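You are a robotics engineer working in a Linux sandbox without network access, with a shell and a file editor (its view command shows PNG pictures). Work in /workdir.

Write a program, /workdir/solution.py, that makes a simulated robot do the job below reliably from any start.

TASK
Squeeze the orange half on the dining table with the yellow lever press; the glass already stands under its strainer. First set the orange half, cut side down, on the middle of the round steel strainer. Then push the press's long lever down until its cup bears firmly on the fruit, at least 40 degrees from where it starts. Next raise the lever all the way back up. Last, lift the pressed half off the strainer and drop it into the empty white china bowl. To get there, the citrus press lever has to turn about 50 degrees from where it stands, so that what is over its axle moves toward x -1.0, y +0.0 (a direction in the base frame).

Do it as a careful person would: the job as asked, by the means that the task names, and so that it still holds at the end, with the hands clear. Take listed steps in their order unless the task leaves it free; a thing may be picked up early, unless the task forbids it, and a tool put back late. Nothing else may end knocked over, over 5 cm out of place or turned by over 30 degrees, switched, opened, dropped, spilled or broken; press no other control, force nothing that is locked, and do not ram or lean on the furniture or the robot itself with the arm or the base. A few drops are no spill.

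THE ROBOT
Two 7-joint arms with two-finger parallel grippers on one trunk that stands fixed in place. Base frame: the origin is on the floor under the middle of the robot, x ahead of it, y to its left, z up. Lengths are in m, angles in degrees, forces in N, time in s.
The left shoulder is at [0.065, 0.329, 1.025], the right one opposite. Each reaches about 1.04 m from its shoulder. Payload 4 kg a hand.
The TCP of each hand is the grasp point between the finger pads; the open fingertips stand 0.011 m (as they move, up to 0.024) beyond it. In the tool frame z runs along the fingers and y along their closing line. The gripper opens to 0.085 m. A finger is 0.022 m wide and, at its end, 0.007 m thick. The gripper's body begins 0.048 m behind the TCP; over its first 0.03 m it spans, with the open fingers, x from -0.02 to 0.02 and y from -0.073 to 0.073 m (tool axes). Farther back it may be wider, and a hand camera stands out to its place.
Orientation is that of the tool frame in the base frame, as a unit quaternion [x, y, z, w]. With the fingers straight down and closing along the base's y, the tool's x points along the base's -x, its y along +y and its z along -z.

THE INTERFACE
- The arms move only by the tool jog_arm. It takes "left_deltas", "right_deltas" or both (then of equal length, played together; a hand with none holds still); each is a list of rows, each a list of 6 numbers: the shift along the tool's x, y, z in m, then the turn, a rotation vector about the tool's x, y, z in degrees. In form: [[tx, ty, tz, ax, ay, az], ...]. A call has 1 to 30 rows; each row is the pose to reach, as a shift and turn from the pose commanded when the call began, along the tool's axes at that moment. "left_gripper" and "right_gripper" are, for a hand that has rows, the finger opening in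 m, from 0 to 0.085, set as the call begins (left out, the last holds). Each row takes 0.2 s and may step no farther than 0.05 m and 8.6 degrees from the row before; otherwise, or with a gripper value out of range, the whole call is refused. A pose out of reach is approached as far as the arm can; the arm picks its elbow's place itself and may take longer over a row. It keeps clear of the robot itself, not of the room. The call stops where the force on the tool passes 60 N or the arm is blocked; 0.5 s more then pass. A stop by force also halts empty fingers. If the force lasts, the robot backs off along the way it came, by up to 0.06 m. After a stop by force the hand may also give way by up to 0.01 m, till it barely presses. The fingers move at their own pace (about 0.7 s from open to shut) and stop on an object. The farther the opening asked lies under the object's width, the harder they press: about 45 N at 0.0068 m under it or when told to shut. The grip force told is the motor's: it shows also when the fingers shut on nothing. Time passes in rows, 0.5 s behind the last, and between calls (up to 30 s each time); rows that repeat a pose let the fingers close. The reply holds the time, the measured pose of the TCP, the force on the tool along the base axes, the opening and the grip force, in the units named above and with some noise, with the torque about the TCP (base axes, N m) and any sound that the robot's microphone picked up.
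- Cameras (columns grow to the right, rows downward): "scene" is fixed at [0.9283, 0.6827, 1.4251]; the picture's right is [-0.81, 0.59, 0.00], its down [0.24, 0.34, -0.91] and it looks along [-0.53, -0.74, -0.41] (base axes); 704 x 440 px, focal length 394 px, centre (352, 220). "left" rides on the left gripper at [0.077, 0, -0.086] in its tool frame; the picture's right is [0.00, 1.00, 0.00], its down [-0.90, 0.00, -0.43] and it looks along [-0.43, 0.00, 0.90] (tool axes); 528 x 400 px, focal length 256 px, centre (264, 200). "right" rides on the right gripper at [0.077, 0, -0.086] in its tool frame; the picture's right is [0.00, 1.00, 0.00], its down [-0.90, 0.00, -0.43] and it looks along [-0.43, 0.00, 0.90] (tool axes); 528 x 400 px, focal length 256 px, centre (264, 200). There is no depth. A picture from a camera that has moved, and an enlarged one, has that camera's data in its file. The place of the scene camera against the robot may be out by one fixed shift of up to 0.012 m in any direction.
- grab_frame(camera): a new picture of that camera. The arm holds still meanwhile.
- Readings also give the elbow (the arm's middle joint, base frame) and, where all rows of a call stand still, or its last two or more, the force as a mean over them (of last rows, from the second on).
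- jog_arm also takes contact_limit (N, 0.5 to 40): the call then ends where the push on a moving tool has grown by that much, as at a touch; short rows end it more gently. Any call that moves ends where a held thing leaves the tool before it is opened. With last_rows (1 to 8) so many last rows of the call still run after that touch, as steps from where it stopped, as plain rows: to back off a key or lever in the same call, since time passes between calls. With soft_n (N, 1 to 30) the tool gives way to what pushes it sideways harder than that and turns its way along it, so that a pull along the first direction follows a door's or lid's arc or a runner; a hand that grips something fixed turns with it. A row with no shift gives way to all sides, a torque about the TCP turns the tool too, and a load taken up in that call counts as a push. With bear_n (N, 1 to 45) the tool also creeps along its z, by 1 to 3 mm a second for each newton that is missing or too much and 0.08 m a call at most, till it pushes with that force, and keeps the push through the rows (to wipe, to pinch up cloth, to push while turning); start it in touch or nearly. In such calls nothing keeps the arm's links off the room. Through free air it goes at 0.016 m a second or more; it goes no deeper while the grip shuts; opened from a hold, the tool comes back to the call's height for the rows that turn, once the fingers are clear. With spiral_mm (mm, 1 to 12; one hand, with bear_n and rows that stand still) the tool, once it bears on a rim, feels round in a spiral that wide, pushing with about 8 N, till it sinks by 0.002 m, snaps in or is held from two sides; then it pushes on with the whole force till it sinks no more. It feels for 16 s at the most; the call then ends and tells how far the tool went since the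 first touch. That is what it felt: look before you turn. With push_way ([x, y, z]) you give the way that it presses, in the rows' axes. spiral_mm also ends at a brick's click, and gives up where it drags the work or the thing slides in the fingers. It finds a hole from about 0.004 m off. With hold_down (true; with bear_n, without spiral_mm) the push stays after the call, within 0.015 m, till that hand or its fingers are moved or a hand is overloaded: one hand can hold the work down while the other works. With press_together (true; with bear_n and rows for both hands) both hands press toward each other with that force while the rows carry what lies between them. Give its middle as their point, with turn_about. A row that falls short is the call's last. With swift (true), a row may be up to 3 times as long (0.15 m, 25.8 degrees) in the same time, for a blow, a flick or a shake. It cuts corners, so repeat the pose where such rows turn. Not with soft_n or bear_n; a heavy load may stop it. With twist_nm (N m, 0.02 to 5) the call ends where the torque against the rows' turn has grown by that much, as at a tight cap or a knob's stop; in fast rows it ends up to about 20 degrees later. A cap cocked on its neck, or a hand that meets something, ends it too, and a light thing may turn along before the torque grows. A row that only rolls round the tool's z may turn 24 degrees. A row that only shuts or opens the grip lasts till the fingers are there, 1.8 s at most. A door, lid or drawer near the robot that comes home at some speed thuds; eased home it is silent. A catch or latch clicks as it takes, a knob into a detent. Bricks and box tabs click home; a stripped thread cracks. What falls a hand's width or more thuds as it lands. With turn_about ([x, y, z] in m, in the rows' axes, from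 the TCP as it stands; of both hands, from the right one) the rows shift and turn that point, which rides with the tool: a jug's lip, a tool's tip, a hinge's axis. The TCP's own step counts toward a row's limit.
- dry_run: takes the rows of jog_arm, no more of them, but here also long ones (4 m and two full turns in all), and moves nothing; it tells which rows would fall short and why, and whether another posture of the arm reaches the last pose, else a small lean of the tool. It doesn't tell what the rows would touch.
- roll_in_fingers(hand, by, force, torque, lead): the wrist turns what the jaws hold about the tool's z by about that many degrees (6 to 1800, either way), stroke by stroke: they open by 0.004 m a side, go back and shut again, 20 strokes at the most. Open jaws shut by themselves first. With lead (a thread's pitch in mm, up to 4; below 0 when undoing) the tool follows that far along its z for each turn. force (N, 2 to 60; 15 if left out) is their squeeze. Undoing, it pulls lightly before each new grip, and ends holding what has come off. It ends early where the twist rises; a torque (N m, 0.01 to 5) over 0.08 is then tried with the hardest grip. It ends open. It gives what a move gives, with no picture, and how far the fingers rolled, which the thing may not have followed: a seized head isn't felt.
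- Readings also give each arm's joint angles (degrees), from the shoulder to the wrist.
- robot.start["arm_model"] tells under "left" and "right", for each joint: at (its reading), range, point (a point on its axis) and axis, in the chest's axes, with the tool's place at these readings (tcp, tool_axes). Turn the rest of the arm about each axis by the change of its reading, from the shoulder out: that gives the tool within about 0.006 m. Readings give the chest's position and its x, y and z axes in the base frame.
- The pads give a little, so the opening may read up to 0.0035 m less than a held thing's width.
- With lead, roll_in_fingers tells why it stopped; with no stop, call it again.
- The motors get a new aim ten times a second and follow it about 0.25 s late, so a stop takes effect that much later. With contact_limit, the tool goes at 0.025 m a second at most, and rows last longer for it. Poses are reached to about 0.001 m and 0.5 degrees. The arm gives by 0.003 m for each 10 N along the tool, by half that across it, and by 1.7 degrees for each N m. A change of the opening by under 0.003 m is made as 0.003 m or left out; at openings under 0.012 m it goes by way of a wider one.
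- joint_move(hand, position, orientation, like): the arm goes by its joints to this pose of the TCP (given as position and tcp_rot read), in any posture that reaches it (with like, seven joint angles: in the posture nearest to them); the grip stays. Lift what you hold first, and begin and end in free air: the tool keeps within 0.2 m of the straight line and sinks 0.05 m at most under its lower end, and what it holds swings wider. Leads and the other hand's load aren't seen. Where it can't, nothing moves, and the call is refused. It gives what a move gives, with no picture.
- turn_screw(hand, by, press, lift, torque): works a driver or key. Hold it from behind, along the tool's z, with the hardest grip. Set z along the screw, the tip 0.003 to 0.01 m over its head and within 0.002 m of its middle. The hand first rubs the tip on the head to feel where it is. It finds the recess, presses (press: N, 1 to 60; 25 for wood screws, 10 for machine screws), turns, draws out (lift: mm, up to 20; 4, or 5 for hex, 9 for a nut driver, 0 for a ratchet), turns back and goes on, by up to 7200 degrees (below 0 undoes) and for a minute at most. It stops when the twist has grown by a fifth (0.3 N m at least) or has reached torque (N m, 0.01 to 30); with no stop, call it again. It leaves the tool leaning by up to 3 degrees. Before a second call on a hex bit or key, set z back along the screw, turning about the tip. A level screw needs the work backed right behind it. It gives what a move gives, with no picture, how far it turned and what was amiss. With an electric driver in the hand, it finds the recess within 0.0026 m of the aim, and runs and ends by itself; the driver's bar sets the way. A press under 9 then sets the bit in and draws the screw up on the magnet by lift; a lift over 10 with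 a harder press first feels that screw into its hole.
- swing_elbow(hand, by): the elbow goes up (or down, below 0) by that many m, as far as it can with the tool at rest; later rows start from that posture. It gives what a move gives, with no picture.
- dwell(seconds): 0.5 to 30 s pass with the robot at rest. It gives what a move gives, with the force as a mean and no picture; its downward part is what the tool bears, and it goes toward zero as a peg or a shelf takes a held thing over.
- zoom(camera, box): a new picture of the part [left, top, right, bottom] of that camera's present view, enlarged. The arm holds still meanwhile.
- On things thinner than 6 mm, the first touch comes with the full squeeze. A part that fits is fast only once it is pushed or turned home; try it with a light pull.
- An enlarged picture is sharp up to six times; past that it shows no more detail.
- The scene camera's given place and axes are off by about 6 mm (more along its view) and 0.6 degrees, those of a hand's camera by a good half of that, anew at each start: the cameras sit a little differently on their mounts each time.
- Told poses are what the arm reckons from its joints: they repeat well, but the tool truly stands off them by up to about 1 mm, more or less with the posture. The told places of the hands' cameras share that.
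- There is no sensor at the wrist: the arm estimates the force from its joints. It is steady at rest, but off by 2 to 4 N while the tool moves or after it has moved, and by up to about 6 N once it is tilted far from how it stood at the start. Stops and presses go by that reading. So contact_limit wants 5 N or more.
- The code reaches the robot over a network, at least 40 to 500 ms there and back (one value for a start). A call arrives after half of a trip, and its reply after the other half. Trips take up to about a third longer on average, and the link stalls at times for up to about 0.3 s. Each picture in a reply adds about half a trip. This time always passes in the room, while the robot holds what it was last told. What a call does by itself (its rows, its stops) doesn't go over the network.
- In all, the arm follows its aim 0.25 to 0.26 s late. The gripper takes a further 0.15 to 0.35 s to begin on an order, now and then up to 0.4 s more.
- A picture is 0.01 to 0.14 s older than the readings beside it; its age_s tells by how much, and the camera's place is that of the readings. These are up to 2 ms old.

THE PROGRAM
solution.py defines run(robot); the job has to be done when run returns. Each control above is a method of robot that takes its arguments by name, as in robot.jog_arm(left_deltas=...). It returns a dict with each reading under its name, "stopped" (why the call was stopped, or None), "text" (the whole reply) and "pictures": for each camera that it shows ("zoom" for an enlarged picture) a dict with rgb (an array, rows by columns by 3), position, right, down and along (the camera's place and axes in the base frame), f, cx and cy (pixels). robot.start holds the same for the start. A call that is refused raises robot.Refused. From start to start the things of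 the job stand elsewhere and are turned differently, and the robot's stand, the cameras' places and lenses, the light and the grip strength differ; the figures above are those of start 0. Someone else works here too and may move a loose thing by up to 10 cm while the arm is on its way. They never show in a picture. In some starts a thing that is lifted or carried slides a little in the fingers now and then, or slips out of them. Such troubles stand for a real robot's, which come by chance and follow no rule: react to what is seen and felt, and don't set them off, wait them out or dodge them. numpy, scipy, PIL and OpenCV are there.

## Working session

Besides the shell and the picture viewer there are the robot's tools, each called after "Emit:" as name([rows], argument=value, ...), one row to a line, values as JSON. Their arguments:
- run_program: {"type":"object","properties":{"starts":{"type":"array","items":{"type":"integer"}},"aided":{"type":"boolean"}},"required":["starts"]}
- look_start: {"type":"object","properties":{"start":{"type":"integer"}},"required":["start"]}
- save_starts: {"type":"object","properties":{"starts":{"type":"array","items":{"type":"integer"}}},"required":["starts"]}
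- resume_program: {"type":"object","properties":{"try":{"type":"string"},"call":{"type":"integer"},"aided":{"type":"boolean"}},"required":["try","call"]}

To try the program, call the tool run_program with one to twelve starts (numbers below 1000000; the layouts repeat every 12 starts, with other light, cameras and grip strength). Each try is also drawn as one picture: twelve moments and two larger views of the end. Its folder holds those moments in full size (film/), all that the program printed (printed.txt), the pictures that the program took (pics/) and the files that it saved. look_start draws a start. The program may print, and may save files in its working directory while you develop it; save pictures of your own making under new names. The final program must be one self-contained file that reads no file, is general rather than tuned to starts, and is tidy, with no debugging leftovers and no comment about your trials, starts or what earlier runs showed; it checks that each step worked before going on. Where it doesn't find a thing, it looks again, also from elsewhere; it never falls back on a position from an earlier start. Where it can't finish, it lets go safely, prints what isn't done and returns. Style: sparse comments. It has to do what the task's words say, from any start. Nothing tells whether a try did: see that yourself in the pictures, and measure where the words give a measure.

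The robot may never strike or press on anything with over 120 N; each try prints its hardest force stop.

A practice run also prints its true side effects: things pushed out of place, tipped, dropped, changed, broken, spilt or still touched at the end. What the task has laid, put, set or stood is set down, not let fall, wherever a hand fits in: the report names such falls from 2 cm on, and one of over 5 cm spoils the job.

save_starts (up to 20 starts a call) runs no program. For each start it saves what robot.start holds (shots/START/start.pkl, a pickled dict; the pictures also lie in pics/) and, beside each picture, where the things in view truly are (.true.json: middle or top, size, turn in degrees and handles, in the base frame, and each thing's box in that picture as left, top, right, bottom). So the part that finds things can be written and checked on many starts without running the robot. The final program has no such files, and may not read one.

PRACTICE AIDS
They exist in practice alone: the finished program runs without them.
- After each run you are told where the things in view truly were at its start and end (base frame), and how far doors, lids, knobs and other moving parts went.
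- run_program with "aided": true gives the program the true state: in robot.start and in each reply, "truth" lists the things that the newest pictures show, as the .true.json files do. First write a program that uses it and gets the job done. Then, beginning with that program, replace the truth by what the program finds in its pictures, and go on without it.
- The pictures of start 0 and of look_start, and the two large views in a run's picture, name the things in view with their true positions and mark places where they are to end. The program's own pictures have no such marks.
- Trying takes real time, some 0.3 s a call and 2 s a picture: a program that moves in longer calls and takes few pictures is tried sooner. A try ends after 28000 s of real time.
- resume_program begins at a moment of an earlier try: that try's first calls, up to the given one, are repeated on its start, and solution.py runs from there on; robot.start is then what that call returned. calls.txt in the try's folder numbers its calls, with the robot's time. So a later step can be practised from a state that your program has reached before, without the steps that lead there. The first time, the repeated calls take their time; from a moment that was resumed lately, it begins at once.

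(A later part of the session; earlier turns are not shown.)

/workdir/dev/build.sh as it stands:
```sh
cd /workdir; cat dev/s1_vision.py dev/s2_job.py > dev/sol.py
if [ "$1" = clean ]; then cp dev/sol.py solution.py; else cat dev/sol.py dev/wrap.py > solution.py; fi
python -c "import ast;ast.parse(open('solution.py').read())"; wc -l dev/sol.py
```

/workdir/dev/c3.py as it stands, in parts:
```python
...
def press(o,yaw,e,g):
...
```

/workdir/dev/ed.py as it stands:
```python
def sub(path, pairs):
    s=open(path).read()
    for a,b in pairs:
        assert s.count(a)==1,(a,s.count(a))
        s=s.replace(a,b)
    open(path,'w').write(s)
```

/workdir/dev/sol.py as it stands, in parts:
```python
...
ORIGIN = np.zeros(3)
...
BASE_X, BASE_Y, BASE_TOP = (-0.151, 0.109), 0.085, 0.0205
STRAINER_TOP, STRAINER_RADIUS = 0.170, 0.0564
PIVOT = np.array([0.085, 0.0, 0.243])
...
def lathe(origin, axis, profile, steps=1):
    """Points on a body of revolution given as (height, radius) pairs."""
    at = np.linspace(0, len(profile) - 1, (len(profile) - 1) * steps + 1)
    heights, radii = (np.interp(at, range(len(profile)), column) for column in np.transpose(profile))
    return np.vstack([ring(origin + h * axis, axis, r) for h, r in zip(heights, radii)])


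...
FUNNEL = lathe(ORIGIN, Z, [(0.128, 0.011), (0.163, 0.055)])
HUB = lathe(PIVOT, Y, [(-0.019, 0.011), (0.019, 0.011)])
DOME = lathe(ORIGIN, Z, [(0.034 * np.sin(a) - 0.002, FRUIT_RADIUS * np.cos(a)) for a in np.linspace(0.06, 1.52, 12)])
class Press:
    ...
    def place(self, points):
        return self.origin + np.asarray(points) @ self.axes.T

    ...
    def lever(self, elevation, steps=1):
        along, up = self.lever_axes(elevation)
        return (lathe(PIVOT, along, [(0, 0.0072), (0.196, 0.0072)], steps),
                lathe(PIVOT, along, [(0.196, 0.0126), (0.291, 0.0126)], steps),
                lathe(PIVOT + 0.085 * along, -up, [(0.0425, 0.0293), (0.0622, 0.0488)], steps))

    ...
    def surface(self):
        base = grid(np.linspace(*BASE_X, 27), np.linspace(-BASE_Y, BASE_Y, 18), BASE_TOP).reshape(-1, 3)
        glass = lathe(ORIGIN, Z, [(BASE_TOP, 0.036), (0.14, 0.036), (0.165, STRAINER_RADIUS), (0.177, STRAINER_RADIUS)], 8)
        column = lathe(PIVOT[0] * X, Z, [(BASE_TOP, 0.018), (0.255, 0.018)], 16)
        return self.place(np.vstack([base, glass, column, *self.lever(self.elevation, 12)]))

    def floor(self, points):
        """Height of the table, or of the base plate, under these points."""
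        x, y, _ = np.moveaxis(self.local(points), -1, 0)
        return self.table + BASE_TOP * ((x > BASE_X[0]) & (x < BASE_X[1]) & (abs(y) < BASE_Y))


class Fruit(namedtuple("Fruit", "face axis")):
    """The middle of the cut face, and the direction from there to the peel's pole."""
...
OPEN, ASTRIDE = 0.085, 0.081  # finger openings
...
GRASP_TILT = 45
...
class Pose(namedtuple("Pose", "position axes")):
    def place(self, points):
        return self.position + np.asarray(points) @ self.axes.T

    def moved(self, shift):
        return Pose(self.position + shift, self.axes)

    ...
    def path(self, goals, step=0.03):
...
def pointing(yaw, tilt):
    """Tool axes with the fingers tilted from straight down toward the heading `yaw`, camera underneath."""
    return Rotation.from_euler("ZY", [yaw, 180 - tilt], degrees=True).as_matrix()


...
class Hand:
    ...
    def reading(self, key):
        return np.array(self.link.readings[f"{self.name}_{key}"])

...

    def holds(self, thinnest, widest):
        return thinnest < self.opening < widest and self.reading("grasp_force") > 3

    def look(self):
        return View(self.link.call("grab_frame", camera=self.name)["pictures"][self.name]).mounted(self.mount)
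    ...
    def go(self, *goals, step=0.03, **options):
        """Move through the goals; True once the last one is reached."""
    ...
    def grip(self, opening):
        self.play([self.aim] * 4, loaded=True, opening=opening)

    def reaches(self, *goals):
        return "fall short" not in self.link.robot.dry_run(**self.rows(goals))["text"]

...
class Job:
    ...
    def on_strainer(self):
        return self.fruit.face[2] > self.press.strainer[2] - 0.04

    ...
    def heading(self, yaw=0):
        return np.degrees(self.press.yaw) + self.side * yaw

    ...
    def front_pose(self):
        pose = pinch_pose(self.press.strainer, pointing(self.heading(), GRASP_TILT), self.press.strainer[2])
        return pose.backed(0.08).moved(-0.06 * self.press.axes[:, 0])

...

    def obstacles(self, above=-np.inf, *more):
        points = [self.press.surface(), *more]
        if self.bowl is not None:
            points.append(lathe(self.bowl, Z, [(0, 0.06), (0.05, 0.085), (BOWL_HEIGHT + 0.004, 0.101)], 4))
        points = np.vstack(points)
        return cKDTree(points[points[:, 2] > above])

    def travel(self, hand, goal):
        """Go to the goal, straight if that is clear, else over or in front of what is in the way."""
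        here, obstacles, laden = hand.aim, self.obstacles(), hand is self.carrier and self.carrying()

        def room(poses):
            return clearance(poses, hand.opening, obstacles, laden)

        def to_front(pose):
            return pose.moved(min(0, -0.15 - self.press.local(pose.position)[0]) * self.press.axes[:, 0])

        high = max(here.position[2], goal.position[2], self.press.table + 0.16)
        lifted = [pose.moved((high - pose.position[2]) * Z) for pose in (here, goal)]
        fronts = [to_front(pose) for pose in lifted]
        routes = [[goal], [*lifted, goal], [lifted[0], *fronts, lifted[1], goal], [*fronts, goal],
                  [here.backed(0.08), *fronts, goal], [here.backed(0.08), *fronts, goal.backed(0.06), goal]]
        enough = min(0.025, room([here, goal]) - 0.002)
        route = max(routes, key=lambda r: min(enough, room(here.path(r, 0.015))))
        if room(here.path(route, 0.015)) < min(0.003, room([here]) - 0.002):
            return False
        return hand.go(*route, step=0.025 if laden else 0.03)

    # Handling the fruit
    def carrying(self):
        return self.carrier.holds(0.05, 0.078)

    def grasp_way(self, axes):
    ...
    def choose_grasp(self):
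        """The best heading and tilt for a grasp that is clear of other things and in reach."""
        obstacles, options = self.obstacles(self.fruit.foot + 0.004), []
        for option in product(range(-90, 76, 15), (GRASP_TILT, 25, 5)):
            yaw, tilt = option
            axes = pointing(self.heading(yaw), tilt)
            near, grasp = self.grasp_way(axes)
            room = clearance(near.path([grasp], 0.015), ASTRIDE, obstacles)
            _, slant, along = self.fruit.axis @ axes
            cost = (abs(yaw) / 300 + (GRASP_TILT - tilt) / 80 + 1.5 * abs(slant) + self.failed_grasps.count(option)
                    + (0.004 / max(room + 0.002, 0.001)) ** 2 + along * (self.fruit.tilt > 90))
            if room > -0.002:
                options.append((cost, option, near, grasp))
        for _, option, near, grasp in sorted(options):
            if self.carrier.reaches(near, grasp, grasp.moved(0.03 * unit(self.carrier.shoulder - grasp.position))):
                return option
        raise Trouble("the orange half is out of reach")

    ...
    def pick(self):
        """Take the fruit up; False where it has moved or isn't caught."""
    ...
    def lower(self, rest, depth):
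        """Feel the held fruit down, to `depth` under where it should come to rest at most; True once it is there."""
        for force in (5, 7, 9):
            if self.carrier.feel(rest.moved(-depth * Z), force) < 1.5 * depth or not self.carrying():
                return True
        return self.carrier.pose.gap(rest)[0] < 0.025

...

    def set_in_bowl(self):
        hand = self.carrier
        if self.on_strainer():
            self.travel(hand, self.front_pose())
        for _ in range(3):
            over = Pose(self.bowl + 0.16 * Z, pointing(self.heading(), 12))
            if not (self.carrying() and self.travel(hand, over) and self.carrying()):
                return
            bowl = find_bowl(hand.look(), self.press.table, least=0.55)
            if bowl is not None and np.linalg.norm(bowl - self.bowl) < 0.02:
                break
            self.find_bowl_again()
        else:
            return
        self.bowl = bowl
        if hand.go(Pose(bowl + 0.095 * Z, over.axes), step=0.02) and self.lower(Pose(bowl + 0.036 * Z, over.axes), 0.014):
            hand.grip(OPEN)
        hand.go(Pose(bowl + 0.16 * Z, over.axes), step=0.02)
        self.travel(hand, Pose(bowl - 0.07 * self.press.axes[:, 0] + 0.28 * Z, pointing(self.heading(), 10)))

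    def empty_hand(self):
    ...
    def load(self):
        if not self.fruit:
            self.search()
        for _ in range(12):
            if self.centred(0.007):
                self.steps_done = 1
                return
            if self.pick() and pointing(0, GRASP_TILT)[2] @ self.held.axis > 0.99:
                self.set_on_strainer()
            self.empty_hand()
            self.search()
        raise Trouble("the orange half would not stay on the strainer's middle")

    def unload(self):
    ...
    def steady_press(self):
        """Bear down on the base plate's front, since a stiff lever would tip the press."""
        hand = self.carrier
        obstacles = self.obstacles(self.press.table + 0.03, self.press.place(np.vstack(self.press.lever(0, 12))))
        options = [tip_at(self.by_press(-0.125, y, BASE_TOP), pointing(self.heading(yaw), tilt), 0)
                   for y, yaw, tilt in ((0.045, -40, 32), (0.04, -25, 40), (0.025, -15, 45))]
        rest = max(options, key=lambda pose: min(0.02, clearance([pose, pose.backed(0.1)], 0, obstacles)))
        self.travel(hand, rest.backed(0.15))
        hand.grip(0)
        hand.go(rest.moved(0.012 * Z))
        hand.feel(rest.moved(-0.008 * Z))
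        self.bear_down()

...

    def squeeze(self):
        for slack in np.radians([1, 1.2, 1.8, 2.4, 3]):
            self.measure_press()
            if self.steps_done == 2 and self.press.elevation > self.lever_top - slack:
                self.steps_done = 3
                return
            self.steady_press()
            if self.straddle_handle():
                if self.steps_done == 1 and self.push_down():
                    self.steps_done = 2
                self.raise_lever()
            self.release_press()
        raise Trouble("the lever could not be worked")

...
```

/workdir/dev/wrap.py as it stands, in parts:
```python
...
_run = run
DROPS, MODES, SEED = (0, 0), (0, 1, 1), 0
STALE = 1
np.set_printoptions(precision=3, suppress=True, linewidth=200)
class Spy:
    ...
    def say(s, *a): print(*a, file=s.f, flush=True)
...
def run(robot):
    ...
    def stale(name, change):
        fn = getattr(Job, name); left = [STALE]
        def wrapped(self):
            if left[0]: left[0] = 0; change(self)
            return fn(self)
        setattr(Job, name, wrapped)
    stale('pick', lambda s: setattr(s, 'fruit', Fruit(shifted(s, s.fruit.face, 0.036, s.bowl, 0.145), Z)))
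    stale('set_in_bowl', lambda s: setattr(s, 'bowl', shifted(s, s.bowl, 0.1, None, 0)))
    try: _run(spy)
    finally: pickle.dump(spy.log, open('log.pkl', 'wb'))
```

Emit:
run_program(starts=[0,1,2,3,4,5], aided=true)

```text
start 0: the program ran to its end; ended at 175 s after 98 calls; force stops 0; side effects: none; picture: runs/029_start0/film.png
truly, at the start (base frame, m): orange half middle [0.49, 0.046, 0.806], turned -8.0 degrees; citrus press strainer top [0.68, -0.17, 0.96], turned -90.0 degrees; citrus press lever middle [0.691, -0.17, 1.131], turned to 0.5 degrees (shut 0.0, open 60.0); china bowl middle [0.711, 0.047, 0.829], turned -169.0 degrees; china lid middle [0.65, 0.36, 0.84], turned -180.0 degrees; juice glass middle [0.68, -0.17, 0.858], turned 180.0 degrees
truly, at the end (base frame, m): orange half middle [0.708, 0.047, 0.809], turned -8.0 degrees; citrus press strainer top [0.68, -0.17, 0.96], turned -90.0 degrees; citrus press lever middle [0.691, -0.17, 1.132], turned to 0.1 degrees (shut 0.0, open 60.0); china bowl middle [0.711, 0.047, 0.829], turned -169.0 degrees; juice glass middle [0.68, -0.17, 0.858], turned -180.0 degrees; citrus press middle [0.66, -0.17, 0.908], turned -90.0 degrees; peach middle [0.962, 0.068, 0.918], turned 85.0 degrees; peach middle [1.014, 0.055, 0.968], turned -85.0 degrees; peach middle [0.987, 0.138, 0.917], turned 72.0 degrees; peach middle [1.013, 0.009, 0.915], turned -40.0 degrees; china lid middle [0.65, 0.36, 0.84], turned -180.0 degrees; peach middle [1.038, 0.13, 0.976], turned 62.0 degrees; peach middle [1.036, 0.078, 0.901], turned -49.0 degrees; terracotta bowl middle [1.035, 0.08, 0.902], turned -168.0 degrees
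truly, parts that move: citrus press lever turns from 0 (shut) to 60 (open) degrees: 0.5 at the start, -0 to 60 on the way, 0.1 at the end

start 1: the program ran to its end; ended at 162 s after 99 calls; force stops 0; side effects: none; picture: runs/029_start1/film.png
truly, at the start (base frame, m): orange half middle [0.499, 0.177, 0.806], turned 140.0 degrees; citrus press strainer top [0.68, -0.07, 0.96], turned -90.0 degrees; citrus press lever middle [0.691, -0.07, 1.131], turned to 0.5 degrees (shut 0.0, open 60.0); china bowl middle [0.677, 0.255, 0.829], turned 93.0 degrees; china lid middle [0.65, 0.46, 0.84], turned -180.0 degrees
truly, at the end (base frame, m): orange half middle [0.669, 0.256, 0.809], turned 139.0 degrees; citrus press strainer top [0.68, -0.07, 0.96], turned -90.0 degrees; citrus press lever middle [0.691, -0.07, 1.132], turned to 0.1 degrees (shut 0.0, open 60.0); china bowl middle [0.676, 0.256, 0.829], turned 93.0 degrees; juice glass middle [0.68, -0.07, 0.858], turned -180.0 degrees; china lid middle [0.65, 0.46, 0.84], turned -180.0 degrees; citrus press middle [0.66, -0.07, 0.908], turned -90.0 degrees; peach middle [0.962, 0.168, 0.918], turned 85.0 degrees; peach middle [0.987, 0.238, 0.917], turned 72.0 degrees; peach middle [1.014, 0.155, 0.968], turned -85.0 degrees; peach middle [1.037, 0.23, 0.976], turned 62.0 degrees
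truly, parts that move: citrus press lever turns from 0 (shut) to 60 (open) degrees: 0.5 at the start, -0 to 60 on the way, 0.1 at the end

start 2: the program ran to its end; ended at 233 s after 124 calls; force stops 0; side effects: none; picture: runs/029_start2/film.png
truly, at the start (base frame, m): orange half middle [0.505, 0.115, 0.806], turned 20.0 degrees; citrus press strainer top [0.68, -0.07, 0.96], turned -90.0 degrees; citrus press lever middle [0.691, -0.07, 1.131], turned to 0.5 degrees (shut 0.0, open 60.0); china bowl middle [0.699, 0.239, 0.829], turned -9.0 degrees; china lid middle [0.65, 0.46, 0.84], turned -180.0 degrees
truly, at the end (base frame, m): orange half middle [0.692, 0.238, 0.809], turned 19.0 degrees; citrus press strainer top [0.68, -0.07, 0.96], turned -90.0 degrees; citrus press lever middle [0.691, -0.07, 1.131], turned to 0.5 degrees (shut 0.0, open 60.0); china bowl middle [0.699, 0.239, 0.829], turned -9.0 degrees; juice glass middle [0.68, -0.07, 0.858], turned -180.0 degrees; citrus press middle [0.66, -0.07, 0.908], turned -90.0 degrees; china lid middle [0.65, 0.46, 0.84], turned -180.0 degrees; peach middle [0.962, 0.168, 0.918], turned 85.0 degrees; peach middle [0.987, 0.238, 0.917], turned 72.0 degrees; peach middle [1.014, 0.155, 0.968], turned -85.0 degrees; peach middle [1.037, 0.23, 0.976], turned 62.0 degrees; peach middle [1.013, 0.109, 0.915], turned -40.0 degrees; peach middle [1.036, 0.178, 0.901], turned -49.0 degrees; terracotta bowl middle [1.035, 0.18, 0.902], turned -168.0 degrees
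truly, parts that move: citrus press lever turns from 0 (shut) to 60 (open) degrees: 0.5 at the start, 0.1 to 60 on the way, 0.5 at the end

start 3: the program ran to its end; ended at 187 s after 111 calls; force stops 0; side effects: none; picture: runs/029_start3/film.png
truly, at the start (base frame, m): orange half middle [0.522, 0.283, 0.806], turned -56.0 degrees; citrus press strainer top [0.68, -0.07, 0.96], turned -90.0 degrees; citrus press lever middle [0.691, -0.07, 1.131], turned to 0.5 degrees (shut 0.0, open 60.0); china bowl middle [0.725, 0.169, 0.829], turned -87.0 degrees; china lid middle [0.65, 0.46, 0.84], turned -180.0 degrees
truly, at the end (base frame, m): orange half middle [0.716, 0.167, 0.81], turned -106.0 degrees; citrus press strainer top [0.68, -0.07, 0.96], turned -90.0 degrees; citrus press lever middle [0.691, -0.07, 1.132], turned to 0.1 degrees (shut 0.0, open 60.0); china bowl middle [0.724, 0.168, 0.829], turned -87.0 degrees; juice glass middle [0.68, -0.07, 0.858], turned -180.0 degrees; citrus press middle [0.66, -0.07, 0.908], turned -90.0 degrees; peach middle [0.962, 0.168, 0.918], turned 85.0 degrees; peach middle [0.987, 0.238, 0.917], turned 72.0 degrees; peach middle [1.014, 0.155, 0.968], turned -85.0 degrees; china lid middle [0.65, 0.46, 0.84], turned -180.0 degrees; peach middle [1.013, 0.109, 0.915], turned -40.0 degrees; peach middle [1.038, 0.23, 0.976], turned 62.0 degrees; peach middle [1.036, 0.178, 0.901], turned -49.0 degrees; terracotta bowl middle [1.035, 0.18, 0.902], turned -168.0 degrees; peach middle [1.058, 0.248, 0.91], turned -156.0 degrees; wooden riser middle [1.035, 0.18, 0.824], turned -180.0 degrees
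truly, parts that move: citrus press lever turns from 0 (shut) to 60 (open) degrees: 0.5 at the start, -0 to 60 on the way, 0.1 at the end

start 4: the program ran to its end; ended at 175 s after 99 calls; force stops 0; side effects: none; picture: runs/029_start4/film.png
truly, at the start (base frame, m): orange half middle [0.509, 0.108, 0.806], turned -98.0 degrees; citrus press strainer top [0.68, -0.17, 0.96], turned -90.0 degrees; citrus press lever middle [0.691, -0.17, 1.131], turned to 0.5 degrees (shut 0.0, open 60.0); china bowl middle [0.701, 0.049, 0.829], turned -10.0 degrees; china lid middle [0.65, 0.36, 0.84], turned -180.0 degrees; juice glass middle [0.68, -0.17, 0.858], turned 180.0 degrees
truly, at the end (base frame, m): orange half middle [0.692, 0.051, 0.809], turned -96.0 degrees; citrus press strainer top [0.682, -0.171, 0.96], turned -90.0 degrees; citrus press lever middle [0.693, -0.171, 1.131], turned to 0.5 degrees (shut 0.0, open 60.0); china bowl middle [0.701, 0.049, 0.829], turned -10.0 degrees; juice glass middle [0.682, -0.171, 0.858], turned -179.0 degrees; citrus press middle [0.662, -0.171, 0.908], turned -90.0 degrees; peach middle [0.962, 0.068, 0.918], turned 85.0 degrees; peach middle [1.013, 0.055, 0.968], turned -85.0 degrees; peach middle [0.987, 0.138, 0.917], turned 72.0 degrees; china lid middle [0.65, 0.36, 0.84], turned -180.0 degrees; peach middle [1.013, 0.009, 0.915], turned -40.0 degrees; peach middle [1.038, 0.13, 0.976], turned 62.0 degrees; peach middle [1.036, 0.078, 0.901], turned -49.0 degrees; terracotta bowl middle [1.035, 0.08, 0.902], turned -168.0 degrees
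truly, parts that move: citrus press lever turns from 0 (shut) to 60 (open) degrees: 0.5 at the start, 0.4 to 60 on the way, 0.5 at the end

start 5: the program ran to its end; ended at 186 s after 101 calls; force stops 0; side effects: none; picture: runs/029_start5/film.png
truly, at the start (base frame, m): orange half middle [0.505, 0.124, 0.806], turned -107.0 degrees; citrus press strainer top [0.68, -0.07, 0.96], turned -90.0 degrees; citrus press lever middle [0.691, -0.07, 1.131], turned to 0.5 degrees (shut 0.0, open 60.0); china bowl middle [0.665, 0.21, 0.829], turned -180.0 degrees; china lid middle [0.65, 0.46, 0.84], turned -180.0 degrees
truly, at the end (base frame, m): orange half middle [0.661, 0.209, 0.809], turned -107.0 degrees; citrus press strainer top [0.68, -0.07, 0.96], turned -90.0 degrees; citrus press lever middle [0.691, -0.07, 1.132], turned to 0.1 degrees (shut 0.0, open 60.0); china bowl middle [0.665, 0.21, 0.829], turned -180.0 degrees; juice glass middle [0.68, -0.07, 0.858], turned -180.0 degrees; citrus press middle [0.66, -0.07, 0.908], turned -90.0 degrees; china lid middle [0.65, 0.46, 0.84], turned -180.0 degrees; peach middle [0.962, 0.168, 0.918], turned 85.0 degrees; peach middle [0.987, 0.238, 0.917], turned 72.0 degrees; peach middle [1.014, 0.155, 0.968], turned -85.0 degrees; peach middle [1.038, 0.23, 0.976], turned 62.0 degrees
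truly, parts that move: citrus press lever turns from 0 (shut) to 60 (open) degrees: 0.5 at the start, -0 to 60 on the way, 0.1 at the end
```

```bash
cd /workdir && python dev/story.py $(ls runs | grep ^029) ; grep -h STALE runs/029_*/trace.txt; cat runs/029_*/printed.txt; cat dev/tr.sh
```

```text
029_start0: see(0.489 0.045 0.788 t0 e2 t0) see(0.490 0.046 0.790 t1 e0 t0) pinch#17:28N set_on_strainer#22 see(0.679 -0.170 0.960 t1 e0 t0) steady_press#36 release_press#66 see(0.680 -0.170 0.959 t2 e1 t0) pinch#82:29N set_in_bowl#91 see(0.705 0.046 0.794 t0 e3 t0)
029_start1: see(0.499 0.175 0.790 t0 e2 t0) short see(0.499 0.177 0.790 t0 e0 t0) pinch#18:31N set_on_strainer#24 see(0.678 -0.070 0.961 t0 e1 t0) steady_press#37 release_press#67 see(0.678 -0.070 0.959 t2 e1 t0) pinch#84:31N set_in_bowl#93 see(0.666 0.256 0.794 t0 e3 t0)
029_start2: see(0.506 0.113 0.788 t0 e2 t0) short see(0.505 0.115 0.791 t0 e1 t0) pinch#21:22N set_on_strainer#26 see(0.682 -0.069 0.960 t1 e1 t0) steady_press#39 release_press#70 see(0.683 -0.069 0.958 t1 e2 t0) pinch#89:22N set_on_plate#94 see(0.593 -0.070 0.808 t1 e1 t0) pinch#110:22N set_in_bowl#118 see(0.689 0.238 0.793 t0 e3 t0)
029_start3: see(0.522 0.286 0.788 t0 e3 t0) short see(0.523 0.285 0.792 t1 e2 t0) short pinch#23:26N set_on_strainer#28 see(0.680 -0.069 0.962 t1 e2 t0) steady_press#41 release_press#72 see(0.680 -0.069 0.961 t1 e2 t0) pinch#88:26N LOST#92 thud see(0.581 -0.012 0.810 t1 e3 t0) pinch#101:26N set_in_bowl#105 see(0.715 0.167 0.795 t0 e1 t0)
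029_start4: see(0.510 0.107 0.791 t0 e1 t0) see(0.509 0.109 0.790 t0 e1 t0) pinch#18:24N set_on_strainer#23 see(0.681 -0.170 0.960 t0 e1 t0) steady_press#36 release_press#67 see(0.680 -0.171 0.959 t2 e1 t0) pinch#84:24N set_in_bowl#93 LOST#94 set_in_bowl#95 see(0.695 0.051 0.794 t0 e2 t0)
029_start5: see(0.506 0.124 0.789 t0 e1 t0) see(0.504 0.124 0.790 t0 e1 t0) pinch#20:18N set_on_strainer#25 see(0.680 -0.070 0.960 t0 e1 t0) steady_press#38 release_press#67 see(0.680 -0.070 0.959 t1 e1 t0) pinch#86:18N set_in_bowl#95 see(0.657 0.210 0.793 t0 e4 t0)
STALE [0.489 0.045 0.788] [0.519 0.07  0.788]
STALE [0.711 0.049 0.79 ] [0.648 0.064 0.79 ]
STALE [0.499 0.175 0.79 ] [0.5   0.253 0.79 ]
STALE [0.678 0.253 0.792] [0.67  0.202 0.792]
STALE [0.506 0.113 0.788] [0.483 0.173 0.788]
STALE [0.702 0.238 0.788] [0.786 0.197 0.788]
STALE [0.522 0.286 0.788] [0.491 0.282 0.788]
STALE [0.732 0.172 0.791] [0.816 0.183 0.791]
STALE [0.51  0.107 0.791] [0.523 0.152 0.791]
STALE [0.702 0.052 0.79 ] [0.702 0.141 0.79 ]
STALE [0.506 0.124 0.789] [0.503 0.173 0.789]
STALE [0.666 0.211 0.789] [0.673 0.244 0.789]
# usage: tr.sh RUN pattern [width]
grep -E "$2" /workdir/runs/$1/trace.txt | sed 's/array//g; s/np.float64//g; s/  */ /g; s/ q \[[^]]*\]//' | cut -c1-${3:-170}
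```

```bash
cd /workdir && sh dev/tr.sh 029_start2 "^(9[0-9]|10[0-3]) |STALE" 190; echo; sh dev/tr.sh 029_start3 "^(8[6-9]|9[0-5]) |STALE" 220; echo;  sh dev/tr.sh 029_start4 "^(8[3-9]|9[0-9]) |STALE|find_bowl" 220 | tail -22
```

```text
STALE [0.506 0.113 0.788] [0.483 0.173 0.788]
90 162.7 l pick<wrapped 7 [0.6363, -0.069, 1.024] F [-0.2, -0.2, -1.9] w 0.066 22.3 
STALE [0.702 0.238 0.788] [0.786 0.197 0.788]
91 164.4 l travel<set_in_bowl 5 [0.5623, -0.0705, 1.038] F [0.7, 0.1, -0.5] w 0.0632 23.6 
92 170.6 l travel<set_in_bowl 30 [0.7757, 0.1981, 1.0362] F [-1.6, 0.3, -0.4] w 0.0632 23.9 
93 177.4 l travel<set_on_plate 28 [0.5628, -0.07, 0.9086] F [0.2, 0.0, -1.4] w 0.0632 23.8 
94 179.5 l set_on_plate<empty_hand 7 [0.5882, -0.0709, 0.8444] F [-2.5, 0.9, 1.3] w 0.0632 23.7 
95 181.4 l lower<set_on_plate 6 [0.5888, -0.0711, 0.8351] F [-2.1, 0.7, 2.4] w 0.0632 23.7 stopped in row 5 (left hand): the force on the tool changed by as much as was asked; the c 
96 183.6 l set_on_plate<empty_hand 4 [0.5888, -0.0711, 0.8351] F [-2.2, 0.8, 2.0] w 0.0853 0.1 
97 185.8 l set_on_plate<empty_hand 7 [0.5594, -0.0701, 0.8805] F [-1.6, -0.8, -0.3] w 0.0853 0.0 
98 187.3 l set_on_plate<empty_hand 4 [0.562, -0.0706, 0.9093] F [-3.0, -0.4, -0.7] w 0.0853 0.0 
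99 189.9 l travel<set_on_plate 9 [0.4203, -0.0492, 1.0888] F [-0.4, -0.7, -0.1] w 0.0853 0.1 
100 pic 25 right search<unload
101 pic 26 left search<unload
103 194.3 l travel<pick 10 [0.5909, -0.0711, 0.8817] F [-0.7, -0.9, 0.9] w 0.0853 0.0 

STALE [0.522 0.286 0.788] [0.491 0.282 0.788]
86 138.3 l pick<wrapped 2 [0.6542, -0.0688, 1.0091] F [1.0, -0.9, 0.2] w 0.0812 0.1 
87 140.9 l pick<wrapped 10 [0.6801, -0.0696, 0.9832] F [0.4, -1.4, -0.9] w 0.0812 0.0 
88 142.8 l pinch<pick 4 [0.6797, -0.0697, 0.9835] F [0.2, -1.2, -1.0] w 0.0641 26.2 
89 144.8 l pick<wrapped 7 [0.6375, -0.0699, 1.0262] F [0.5, -0.2, -1.7] w 0.0635 26.2 
STALE [0.732 0.172 0.791] [0.816 0.183 0.791]
90 146.3 l travel<set_in_bowl 5 [0.5615, -0.07, 1.0402] F [0.4, 0.4, -2.4] w 0.0635 26.0 
91 152.3 l travel<set_in_bowl 30 [0.7718, 0.1837, 1.0403] F [-1.1, 0.4, -1.0] w 0.0625 14.8 
92 157.0 l travel<set_on_plate 28 [0.5303, -0.0143, 1.0408] F [-0.9, -0.2, -1.2] w 0.0596 0.0 stopped in row 19 (left hand): the held thing left the tool; the commanded pose is now the thud
93 159.0 l empty_hand<unload 4 [0.5303, -0.0142, 1.0407] F [-0.6, -0.3, -1.3] w 0.0851 0.2 
94 pic 25 right search<unload
95 pic 26 left search<unload

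83 149.1 l pinch<pick 4 [0.6795, -0.171, 0.9843] F [0.3, -1.0, 4.0] w 0.0647 13.9 
84 150.6 l pinch<pick 4 [0.6792, -0.171, 0.9843] F [-0.3, -1.0, 4.0] w 0.064 23.9 
85 152.6 l pick<wrapped 7 [0.6359, -0.1722, 1.0257] F [3.4, -3.4, 0.8] w 0.0627 15.1 
STALE [0.702 0.052 0.79 ] [0.702 0.141 0.79 ]
86 154.1 l travel<set_in_bowl 4 [0.5631, -0.1701, 1.038] F [3.1, -3.4, -1.1] w 0.0627 14.9 
87 157.9 l travel<set_in_bowl 16 [0.702, 0.141, 0.9497] F [2.0, -2.7, -2.1] w 0.0627 15.3 
88 pic 25 left set_in_bowl<wrapped
 find_bowl (([0.705, 0.052, 0.79 ]), [0.701, 0.049, 0.829]) 0.06s
89 160.3 l travel<find_bowl_again 7 [0.5918, 0.1404, 1.0399] F [4.7, -2.6, -1.1] w 0.0627 15.0 
90 pic 26 left find_bowl_again<set_in_bowl
 find_bowl (([0.702, 0.052, 0.79 ]), [0.701, 0.049, 0.829]) 0.09s
91 162.9 l travel<set_in_bowl 8 [0.703, 0.0512, 0.9503] F [1.6, -2.5, -1.9] w 0.0627 15.4 
92 pic 27 left set_in_bowl<wrapped
 find_bowl (([0.705, 0.052, 0.79 ]), [0.701, 0.049, 0.829]) 0.08s
93 164.8 l set_in_bowl<wrapped 5 [0.7048, 0.053, 0.8851] F [2.9, -0.3, -0.8] w 0.0627 14.9 
94 168.5 l lower<set_in_bowl 19 [0.7051, 0.052, 0.8269] F [3.6, -1.7, 4.1] w 0.0568 3.7 stopped in row 16 (left hand): the held thing left the tool; the commanded pose is now the 
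95 170.5 l set_in_bowl<wrapped 4 [0.705, 0.0519, 0.827] F [3.7, -2.3, 1.4] w 0.0851 0.1 
96 172.8 l set_in_bowl<wrapped 8 [0.7052, 0.0518, 0.9504] F [3.4, -1.7, 0.9] w 0.0851 0.1 
97 174.7 l travel<set_in_bowl 6 [0.6347, 0.0516, 1.0699] F [2.5, -3.0, 0.7] w 0.0851 0.0 
98 pic 28 right search<unload
99 pic 29 left search<unload
 find_bowl (([0.702, 0.052, 0.79 ]), [0.701, 0.049, 0.829]) 0.09s
```

```bash
cd /workdir/dev && cp s2_job.py s2_v28.py && cp s1_vision.py s1_v28.py && python - <<'E'
from ed import sub
sub('s1_vision.py',[
("""        glass = lathe(ORIGIN, Z, [(BASE_TOP, 0.036), (0.14, 0.036), (0.165, STRAINER_RADIUS), (0.177, STRAINER_RADIUS)], 8)
        column = lathe(PIVOT[0] * X, Z, [(BASE_TOP, 0.018), (0.255, 0.018)], 16)
        return self.place(np.vstack([base, glass, column, *self.lever(self.elevation, 12)]))
""","""        return self.place(np.vstack([base, GLASS, COLUMN, *self.lever(self.elevation, 12)]))
"""),
("HUB = lathe(","""GLASS = lathe(ORIGIN, Z, [(BASE_TOP, 0.036), (0.14, 0.036), (0.165, STRAINER_RADIUS), (0.177, STRAINER_RADIUS)], 8)
COLUMN = lathe(PIVOT[0] * X, Z, [(BASE_TOP, 0.018), (0.255, 0.018)], 16)
HUB = lathe("""),
])
sub('s2_job.py',[
("""    def holds(self, thinnest, widest):
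        return thinnest < self.opening < widest and self.reading("grasp_force") > 3

""",""),
("""        return self.carrier.holds(0.05, 0.078)
""","""        return 0.05 < self.carrier.opening < 0.078 and self.carrier.reading("grasp_force") > 3

    def held_cut_side_down(self):
        \"\"\"Whether the carried fruit is level once the hand points in under the cup.\"\"\"
        return Fruit(ORIGIN, pointing(0, GRASP_TILT) @ self.held.axis).tilt < 8
"""),
("if self.pick() and pointing(0, GRASP_TILT)[2] @ self.held.axis > 0.99:","if self.pick() and self.held_cut_side_down():"),
("def obstacles(self, above=-np.inf, *more):","def obstacles(self, *more, above=-np.inf):"),
("self.obstacles(self.fruit.foot + 0.004), []","self.obstacles(above=self.fruit.foot + 0.004), []"),
("""        obstacles = self.obstacles(self.press.table + 0.03, self.press.place(np.vstack(self.press.lever(0, 12))))
""","""        lowered_lever = self.press.place(np.vstack(self.press.lever(0, 12)))
        obstacles = self.obstacles(lowered_lever, above=self.press.table + 0.03)
"""),
("""        enough = min(0.025, room([here, goal]) - 0.002)
        route = max(routes, key=lambda r: min(enough, room(here.path(r, 0.015))))
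        if room(here.path(route, 0.015)) < min(0.003, room([here]) - 0.002):
            return False
        return hand.go(*route, step=0.025 if laden else 0.03)
""","""        least, enough = min(0.003, room([here]) - 0.002), min(0.025, room([here, goal]) - 0.002)
        rooms = [room(here.path(route, 0.015)) for route in routes]
        for free, route in sorted(zip(rooms, routes), key=lambda option: -min(enough, option[0])):
            if free >= least and (len(route) == 1 or hand.reaches(*route[:-1])):
                return hand.go(*route, step=0.025 if laden else 0.03)
        return False
"""),
("""    def set_in_bowl(self):
        hand = self.carrier
        if self.on_strainer():
            self.travel(hand, self.front_pose())
        for _ in range(3):
            over = Pose(self.bowl + 0.16 * Z, pointing(self.heading(), 12))
""","""    def bowl_way(self):
        \"\"\"The pose over the bowl, leaning no more than the reach demands, and how low the rim then lets it go.\"\"\"
        for tilt, height in ((12, 0.036), (22, 0.055), (32, 0.074)):
            over = Pose(self.bowl + 0.16 * Z, pointing(self.heading(), tilt))
            if self.carrier.reaches(over.moved(0.015 * self.press.axes[:, 0])):
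                break
        return over, height

    def set_in_bowl(self):
        hand = self.carrier
        if self.on_strainer():
            self.travel(hand, self.front_pose())
        for _ in range(3):
            over, height = self.bowl_way()
"""),
("""        if hand.go(Pose(bowl + 0.095 * Z, over.axes), step=0.02) and self.lower(Pose(bowl + 0.036 * Z, over.axes), 0.014):
            hand.grip(OPEN)
        hand.go(Pose(bowl + 0.16 * Z, over.axes), step=0.02)
        self.travel(hand, Pose(bowl - 0.07 * self.press.axes[:, 0] + 0.28 * Z, pointing(self.heading(), 10)))
""","""        floor = Pose(bowl, over.axes)
        if hand.go(floor.moved(0.095 * Z), step=0.02) and self.lower(floor.moved(height * Z), 0.014):
            hand.grip(OPEN)
        hand.go(floor.moved(0.16 * Z), step=0.02)
        self.travel(hand, floor.moved(0.28 * Z - 0.07 * self.press.axes[:, 0]))
"""),
("""    def squeeze(self):
""","""    def squeeze(self):
        \"\"\"Work the lever down and up, till the push was firm and the cameras see the lever back at its top.\"\"\"
"""),
])
sub('wrap.py',[("STALE = 1\n","STALE, PUSH = 0, 0.09\n"),
("    try: _run(spy)\n","""    unload = Job.unload
    def pushed(self):
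        if PUSH:
            h = self.carrier; ax = pointing(0, 25); p = self.bowl + [-0.125, 0, 0.06]
            self.travel(h, Pose(p + 0.08 * Z, ax)); h.grip(0.05); h.go(Pose(p, ax)); h.go(Pose(p + (0.015 + PUSH) * X, ax), step=0.008); h.go(Pose(p + 0.04 * Z, ax)); h.grip(OPEN)
            self.travel(h, self.front_pose()); spy.say('PUSHED')
        return unload(self)
    Job.unload = pushed
    try: _run(spy)
""")])
E
cd .. && sh dev/build.sh && awk 'length>120{print FILENAME": "FNR}' dev/sol.py; python -m pyflakes dev/sol.py 2>&1 | head -3
```

```text
1112 dev/sol.py
python3.13: No module named pyflakes
```

Emit:
run_program(starts=[3,8,11,2], aided=true)

```text
start 3: the program ran to its end; ended at 190 s after 113 calls; force stops 0; side effects: tureen was pushed out of place; picture: runs/030_start3/film.png
truly, at the start (base frame, m): orange half middle [0.522, 0.283, 0.806], turned -56.0 degrees; citrus press strainer top [0.68, -0.07, 0.96], turned -90.0 degrees; citrus press lever middle [0.691, -0.07, 1.131], turned to 0.5 degrees (shut 0.0, open 60.0); china bowl middle [0.725, 0.169, 0.829], turned -87.0 degrees; china lid middle [0.65, 0.46, 0.84], turned -180.0 degrees
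truly, at the end (base frame, m): orange half middle [0.8, 0.169, 0.81], turned -68.0 degrees; citrus press strainer top [0.68, -0.07, 0.96], turned -90.0 degrees; citrus press lever middle [0.691, -0.07, 1.132], turned to 0.1 degrees (shut 0.0, open 60.0); china bowl middle [0.808, 0.173, 0.829], turned -85.0 degrees; peach middle [0.962, 0.168, 0.918], turned 85.0 degrees; peach middle [1.013, 0.155, 0.968], turned -85.0 degrees; peach middle [0.987, 0.238, 0.917], turned 72.0 degrees; peach middle [1.038, 0.23, 0.976], turned 62.0 degrees; peach middle [1.013, 0.109, 0.915], turned -40.0 degrees; juice glass middle [0.68, -0.07, 0.858], turned -180.0 degrees; peach middle [1.036, 0.178, 0.901], turned -49.0 degrees; terracotta bowl middle [1.035, 0.18, 0.902], turned -168.0 degrees; citrus press middle [0.66, -0.07, 0.908], turned -90.0 degrees; peach middle [1.087, 0.183, 0.97], turned -176.0 degrees; peach middle [1.058, 0.248, 0.91], turned -156.0 degrees; wooden riser middle [1.035, 0.18, 0.824], turned -180.0 degrees
truly, parts that move: citrus press lever turns from 0 (shut) to 60 (open) degrees: 0.5 at the start, -0 to 60 on the way, 0.1 at the end

start 8: the program ran to its end; ended at 217 s after 112 calls; force stops 0; side effects: tureen was pushed out of place; picture: runs/030_start8/film.png
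truly, at the start (base frame, m): orange half middle [0.485, 0.126, 0.806], turned -92.0 degrees; citrus press strainer top [0.68, -0.12, 0.96], turned -90.0 degrees; citrus press lever middle [0.691, -0.12, 1.131], turned to 0.5 degrees (shut 0.0, open 60.0); china bowl middle [0.741, 0.086, 0.829], turned 90.0 degrees; china lid middle [0.65, 0.41, 0.84], turned -180.0 degrees
truly, at the end (base frame, m): orange half middle [0.585, -0.12, 0.825], turned -94.0 degrees; citrus press strainer top [0.68, -0.12, 0.96], turned -90.0 degrees; citrus press lever middle [0.691, -0.12, 1.132], turned to 0.1 degrees (shut 0.0, open 60.0); china bowl middle [0.814, 0.087, 0.829], turned 90.0 degrees; juice glass middle [0.68, -0.12, 0.858], turned -180.0 degrees; citrus press middle [0.66, -0.12, 0.908], turned -90.0 degrees
truly, parts that move: citrus press lever turns from 0 (shut) to 60 (open) degrees: 0.5 at the start, -0 to 60 on the way, 0.1 at the end
Stopped: the bowl was not found. Not done: put the pressed half into the bowl.

start 11: the program ran to its end; ended at 205 s after 106 calls; force stops 0; side effects: tureen was pushed out of place; picture: runs/030_start11/film.png
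truly, at the start (base frame, m): orange half middle [0.517, 0.097, 0.806], turned -153.0 degrees; citrus press strainer top [0.68, -0.17, 0.96], turned -90.0 degrees; citrus press lever middle [0.691, -0.17, 1.131], turned to 0.5 degrees (shut 0.0, open 60.0); china bowl middle [0.714, 0.077, 0.829], turned 97.0 degrees; china lid middle [0.65, 0.36, 0.84], turned -180.0 degrees; juice glass middle [0.68, -0.17, 0.858], turned 180.0 degrees
truly, at the end (base frame, m): orange half middle [0.79, 0.081, 0.809], turned -151.0 degrees; citrus press strainer top [0.68, -0.17, 0.96], turned -90.0 degrees; citrus press lever middle [0.691, -0.17, 1.132], turned to 0.2 degrees (shut 0.0, open 60.0); china bowl middle [0.791, 0.08, 0.829], turned 98.0 degrees; peach middle [0.962, 0.068, 0.918], turned 85.0 degrees; peach middle [1.013, 0.055, 0.968], turned -85.0 degrees; peach middle [0.988, 0.138, 0.917], turned 72.0 degrees; juice glass middle [0.68, -0.17, 0.858], turned -180.0 degrees; peach middle [1.038, 0.13, 0.976], turned 62.0 degrees; peach middle [1.013, 0.009, 0.915], turned -40.0 degrees; citrus press middle [0.66, -0.17, 0.908], turned -90.0 degrees; peach middle [1.036, 0.078, 0.901], turned -49.0 degrees; terracotta bowl middle [1.035, 0.08, 0.902], turned -168.0 degrees; peach middle [1.087, 0.083, 0.97], turned -176.0 degrees; peach middle [1.058, 0.148, 0.91], turned -156.0 degrees; wooden riser middle [1.035, 0.08, 0.824], turned -180.0 degrees
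truly, parts that move: citrus press lever turns from 0 (shut) to 60 (open) degrees: 0.5 at the start, -0 to 60 on the way, 0.2 at the end

start 2: the program ran to its end; ended at 222 s after 119 calls; force stops 0; side effects: tureen was pushed out of place; picture: runs/030_start2/film.png
truly, at the start (base frame, m): orange half middle [0.505, 0.115, 0.806], turned 20.0 degrees; citrus press strainer top [0.68, -0.07, 0.96], turned -90.0 degrees; citrus press lever middle [0.691, -0.07, 1.131], turned to 0.5 degrees (shut 0.0, open 60.0); china bowl middle [0.699, 0.239, 0.829], turned -9.0 degrees; china lid middle [0.65, 0.46, 0.84], turned -180.0 degrees
truly, at the end (base frame, m): orange half middle [0.773, 0.241, 0.809], turned 66.0 degrees; citrus press strainer top [0.68, -0.07, 0.96], turned -90.0 degrees; citrus press lever middle [0.691, -0.07, 1.132], turned to 0.2 degrees (shut 0.0, open 60.0); china bowl middle [0.779, 0.239, 0.829], turned -9.0 degrees; peach middle [0.962, 0.168, 0.918], turned 85.0 degrees; peach middle [0.987, 0.238, 0.917], turned 72.0 degrees; juice glass middle [0.68, -0.07, 0.858], turned -180.0 degrees; peach middle [1.013, 0.155, 0.968], turned -85.0 degrees; citrus press middle [0.66, -0.07, 0.908], turned -90.0 degrees; peach middle [1.038, 0.23, 0.976], turned 62.0 degrees; china lid middle [0.65, 0.46, 0.84], turned -180.0 degrees; peach middle [1.013, 0.109, 0.915], turned -40.0 degrees; peach middle [1.036, 0.178, 0.901], turned -49.0 degrees; terracotta bowl middle [1.035, 0.18, 0.902], turned -168.0 degrees; peach middle [1.058, 0.248, 0.91], turned -156.0 degrees; peach middle [1.087, 0.183, 0.97], turned -176.0 degrees
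truly, parts that move: citrus press lever turns from 0 (shut) to 60 (open) degrees: 0.5 at the start, -0 to 60 on the way, 0.2 at the end
```

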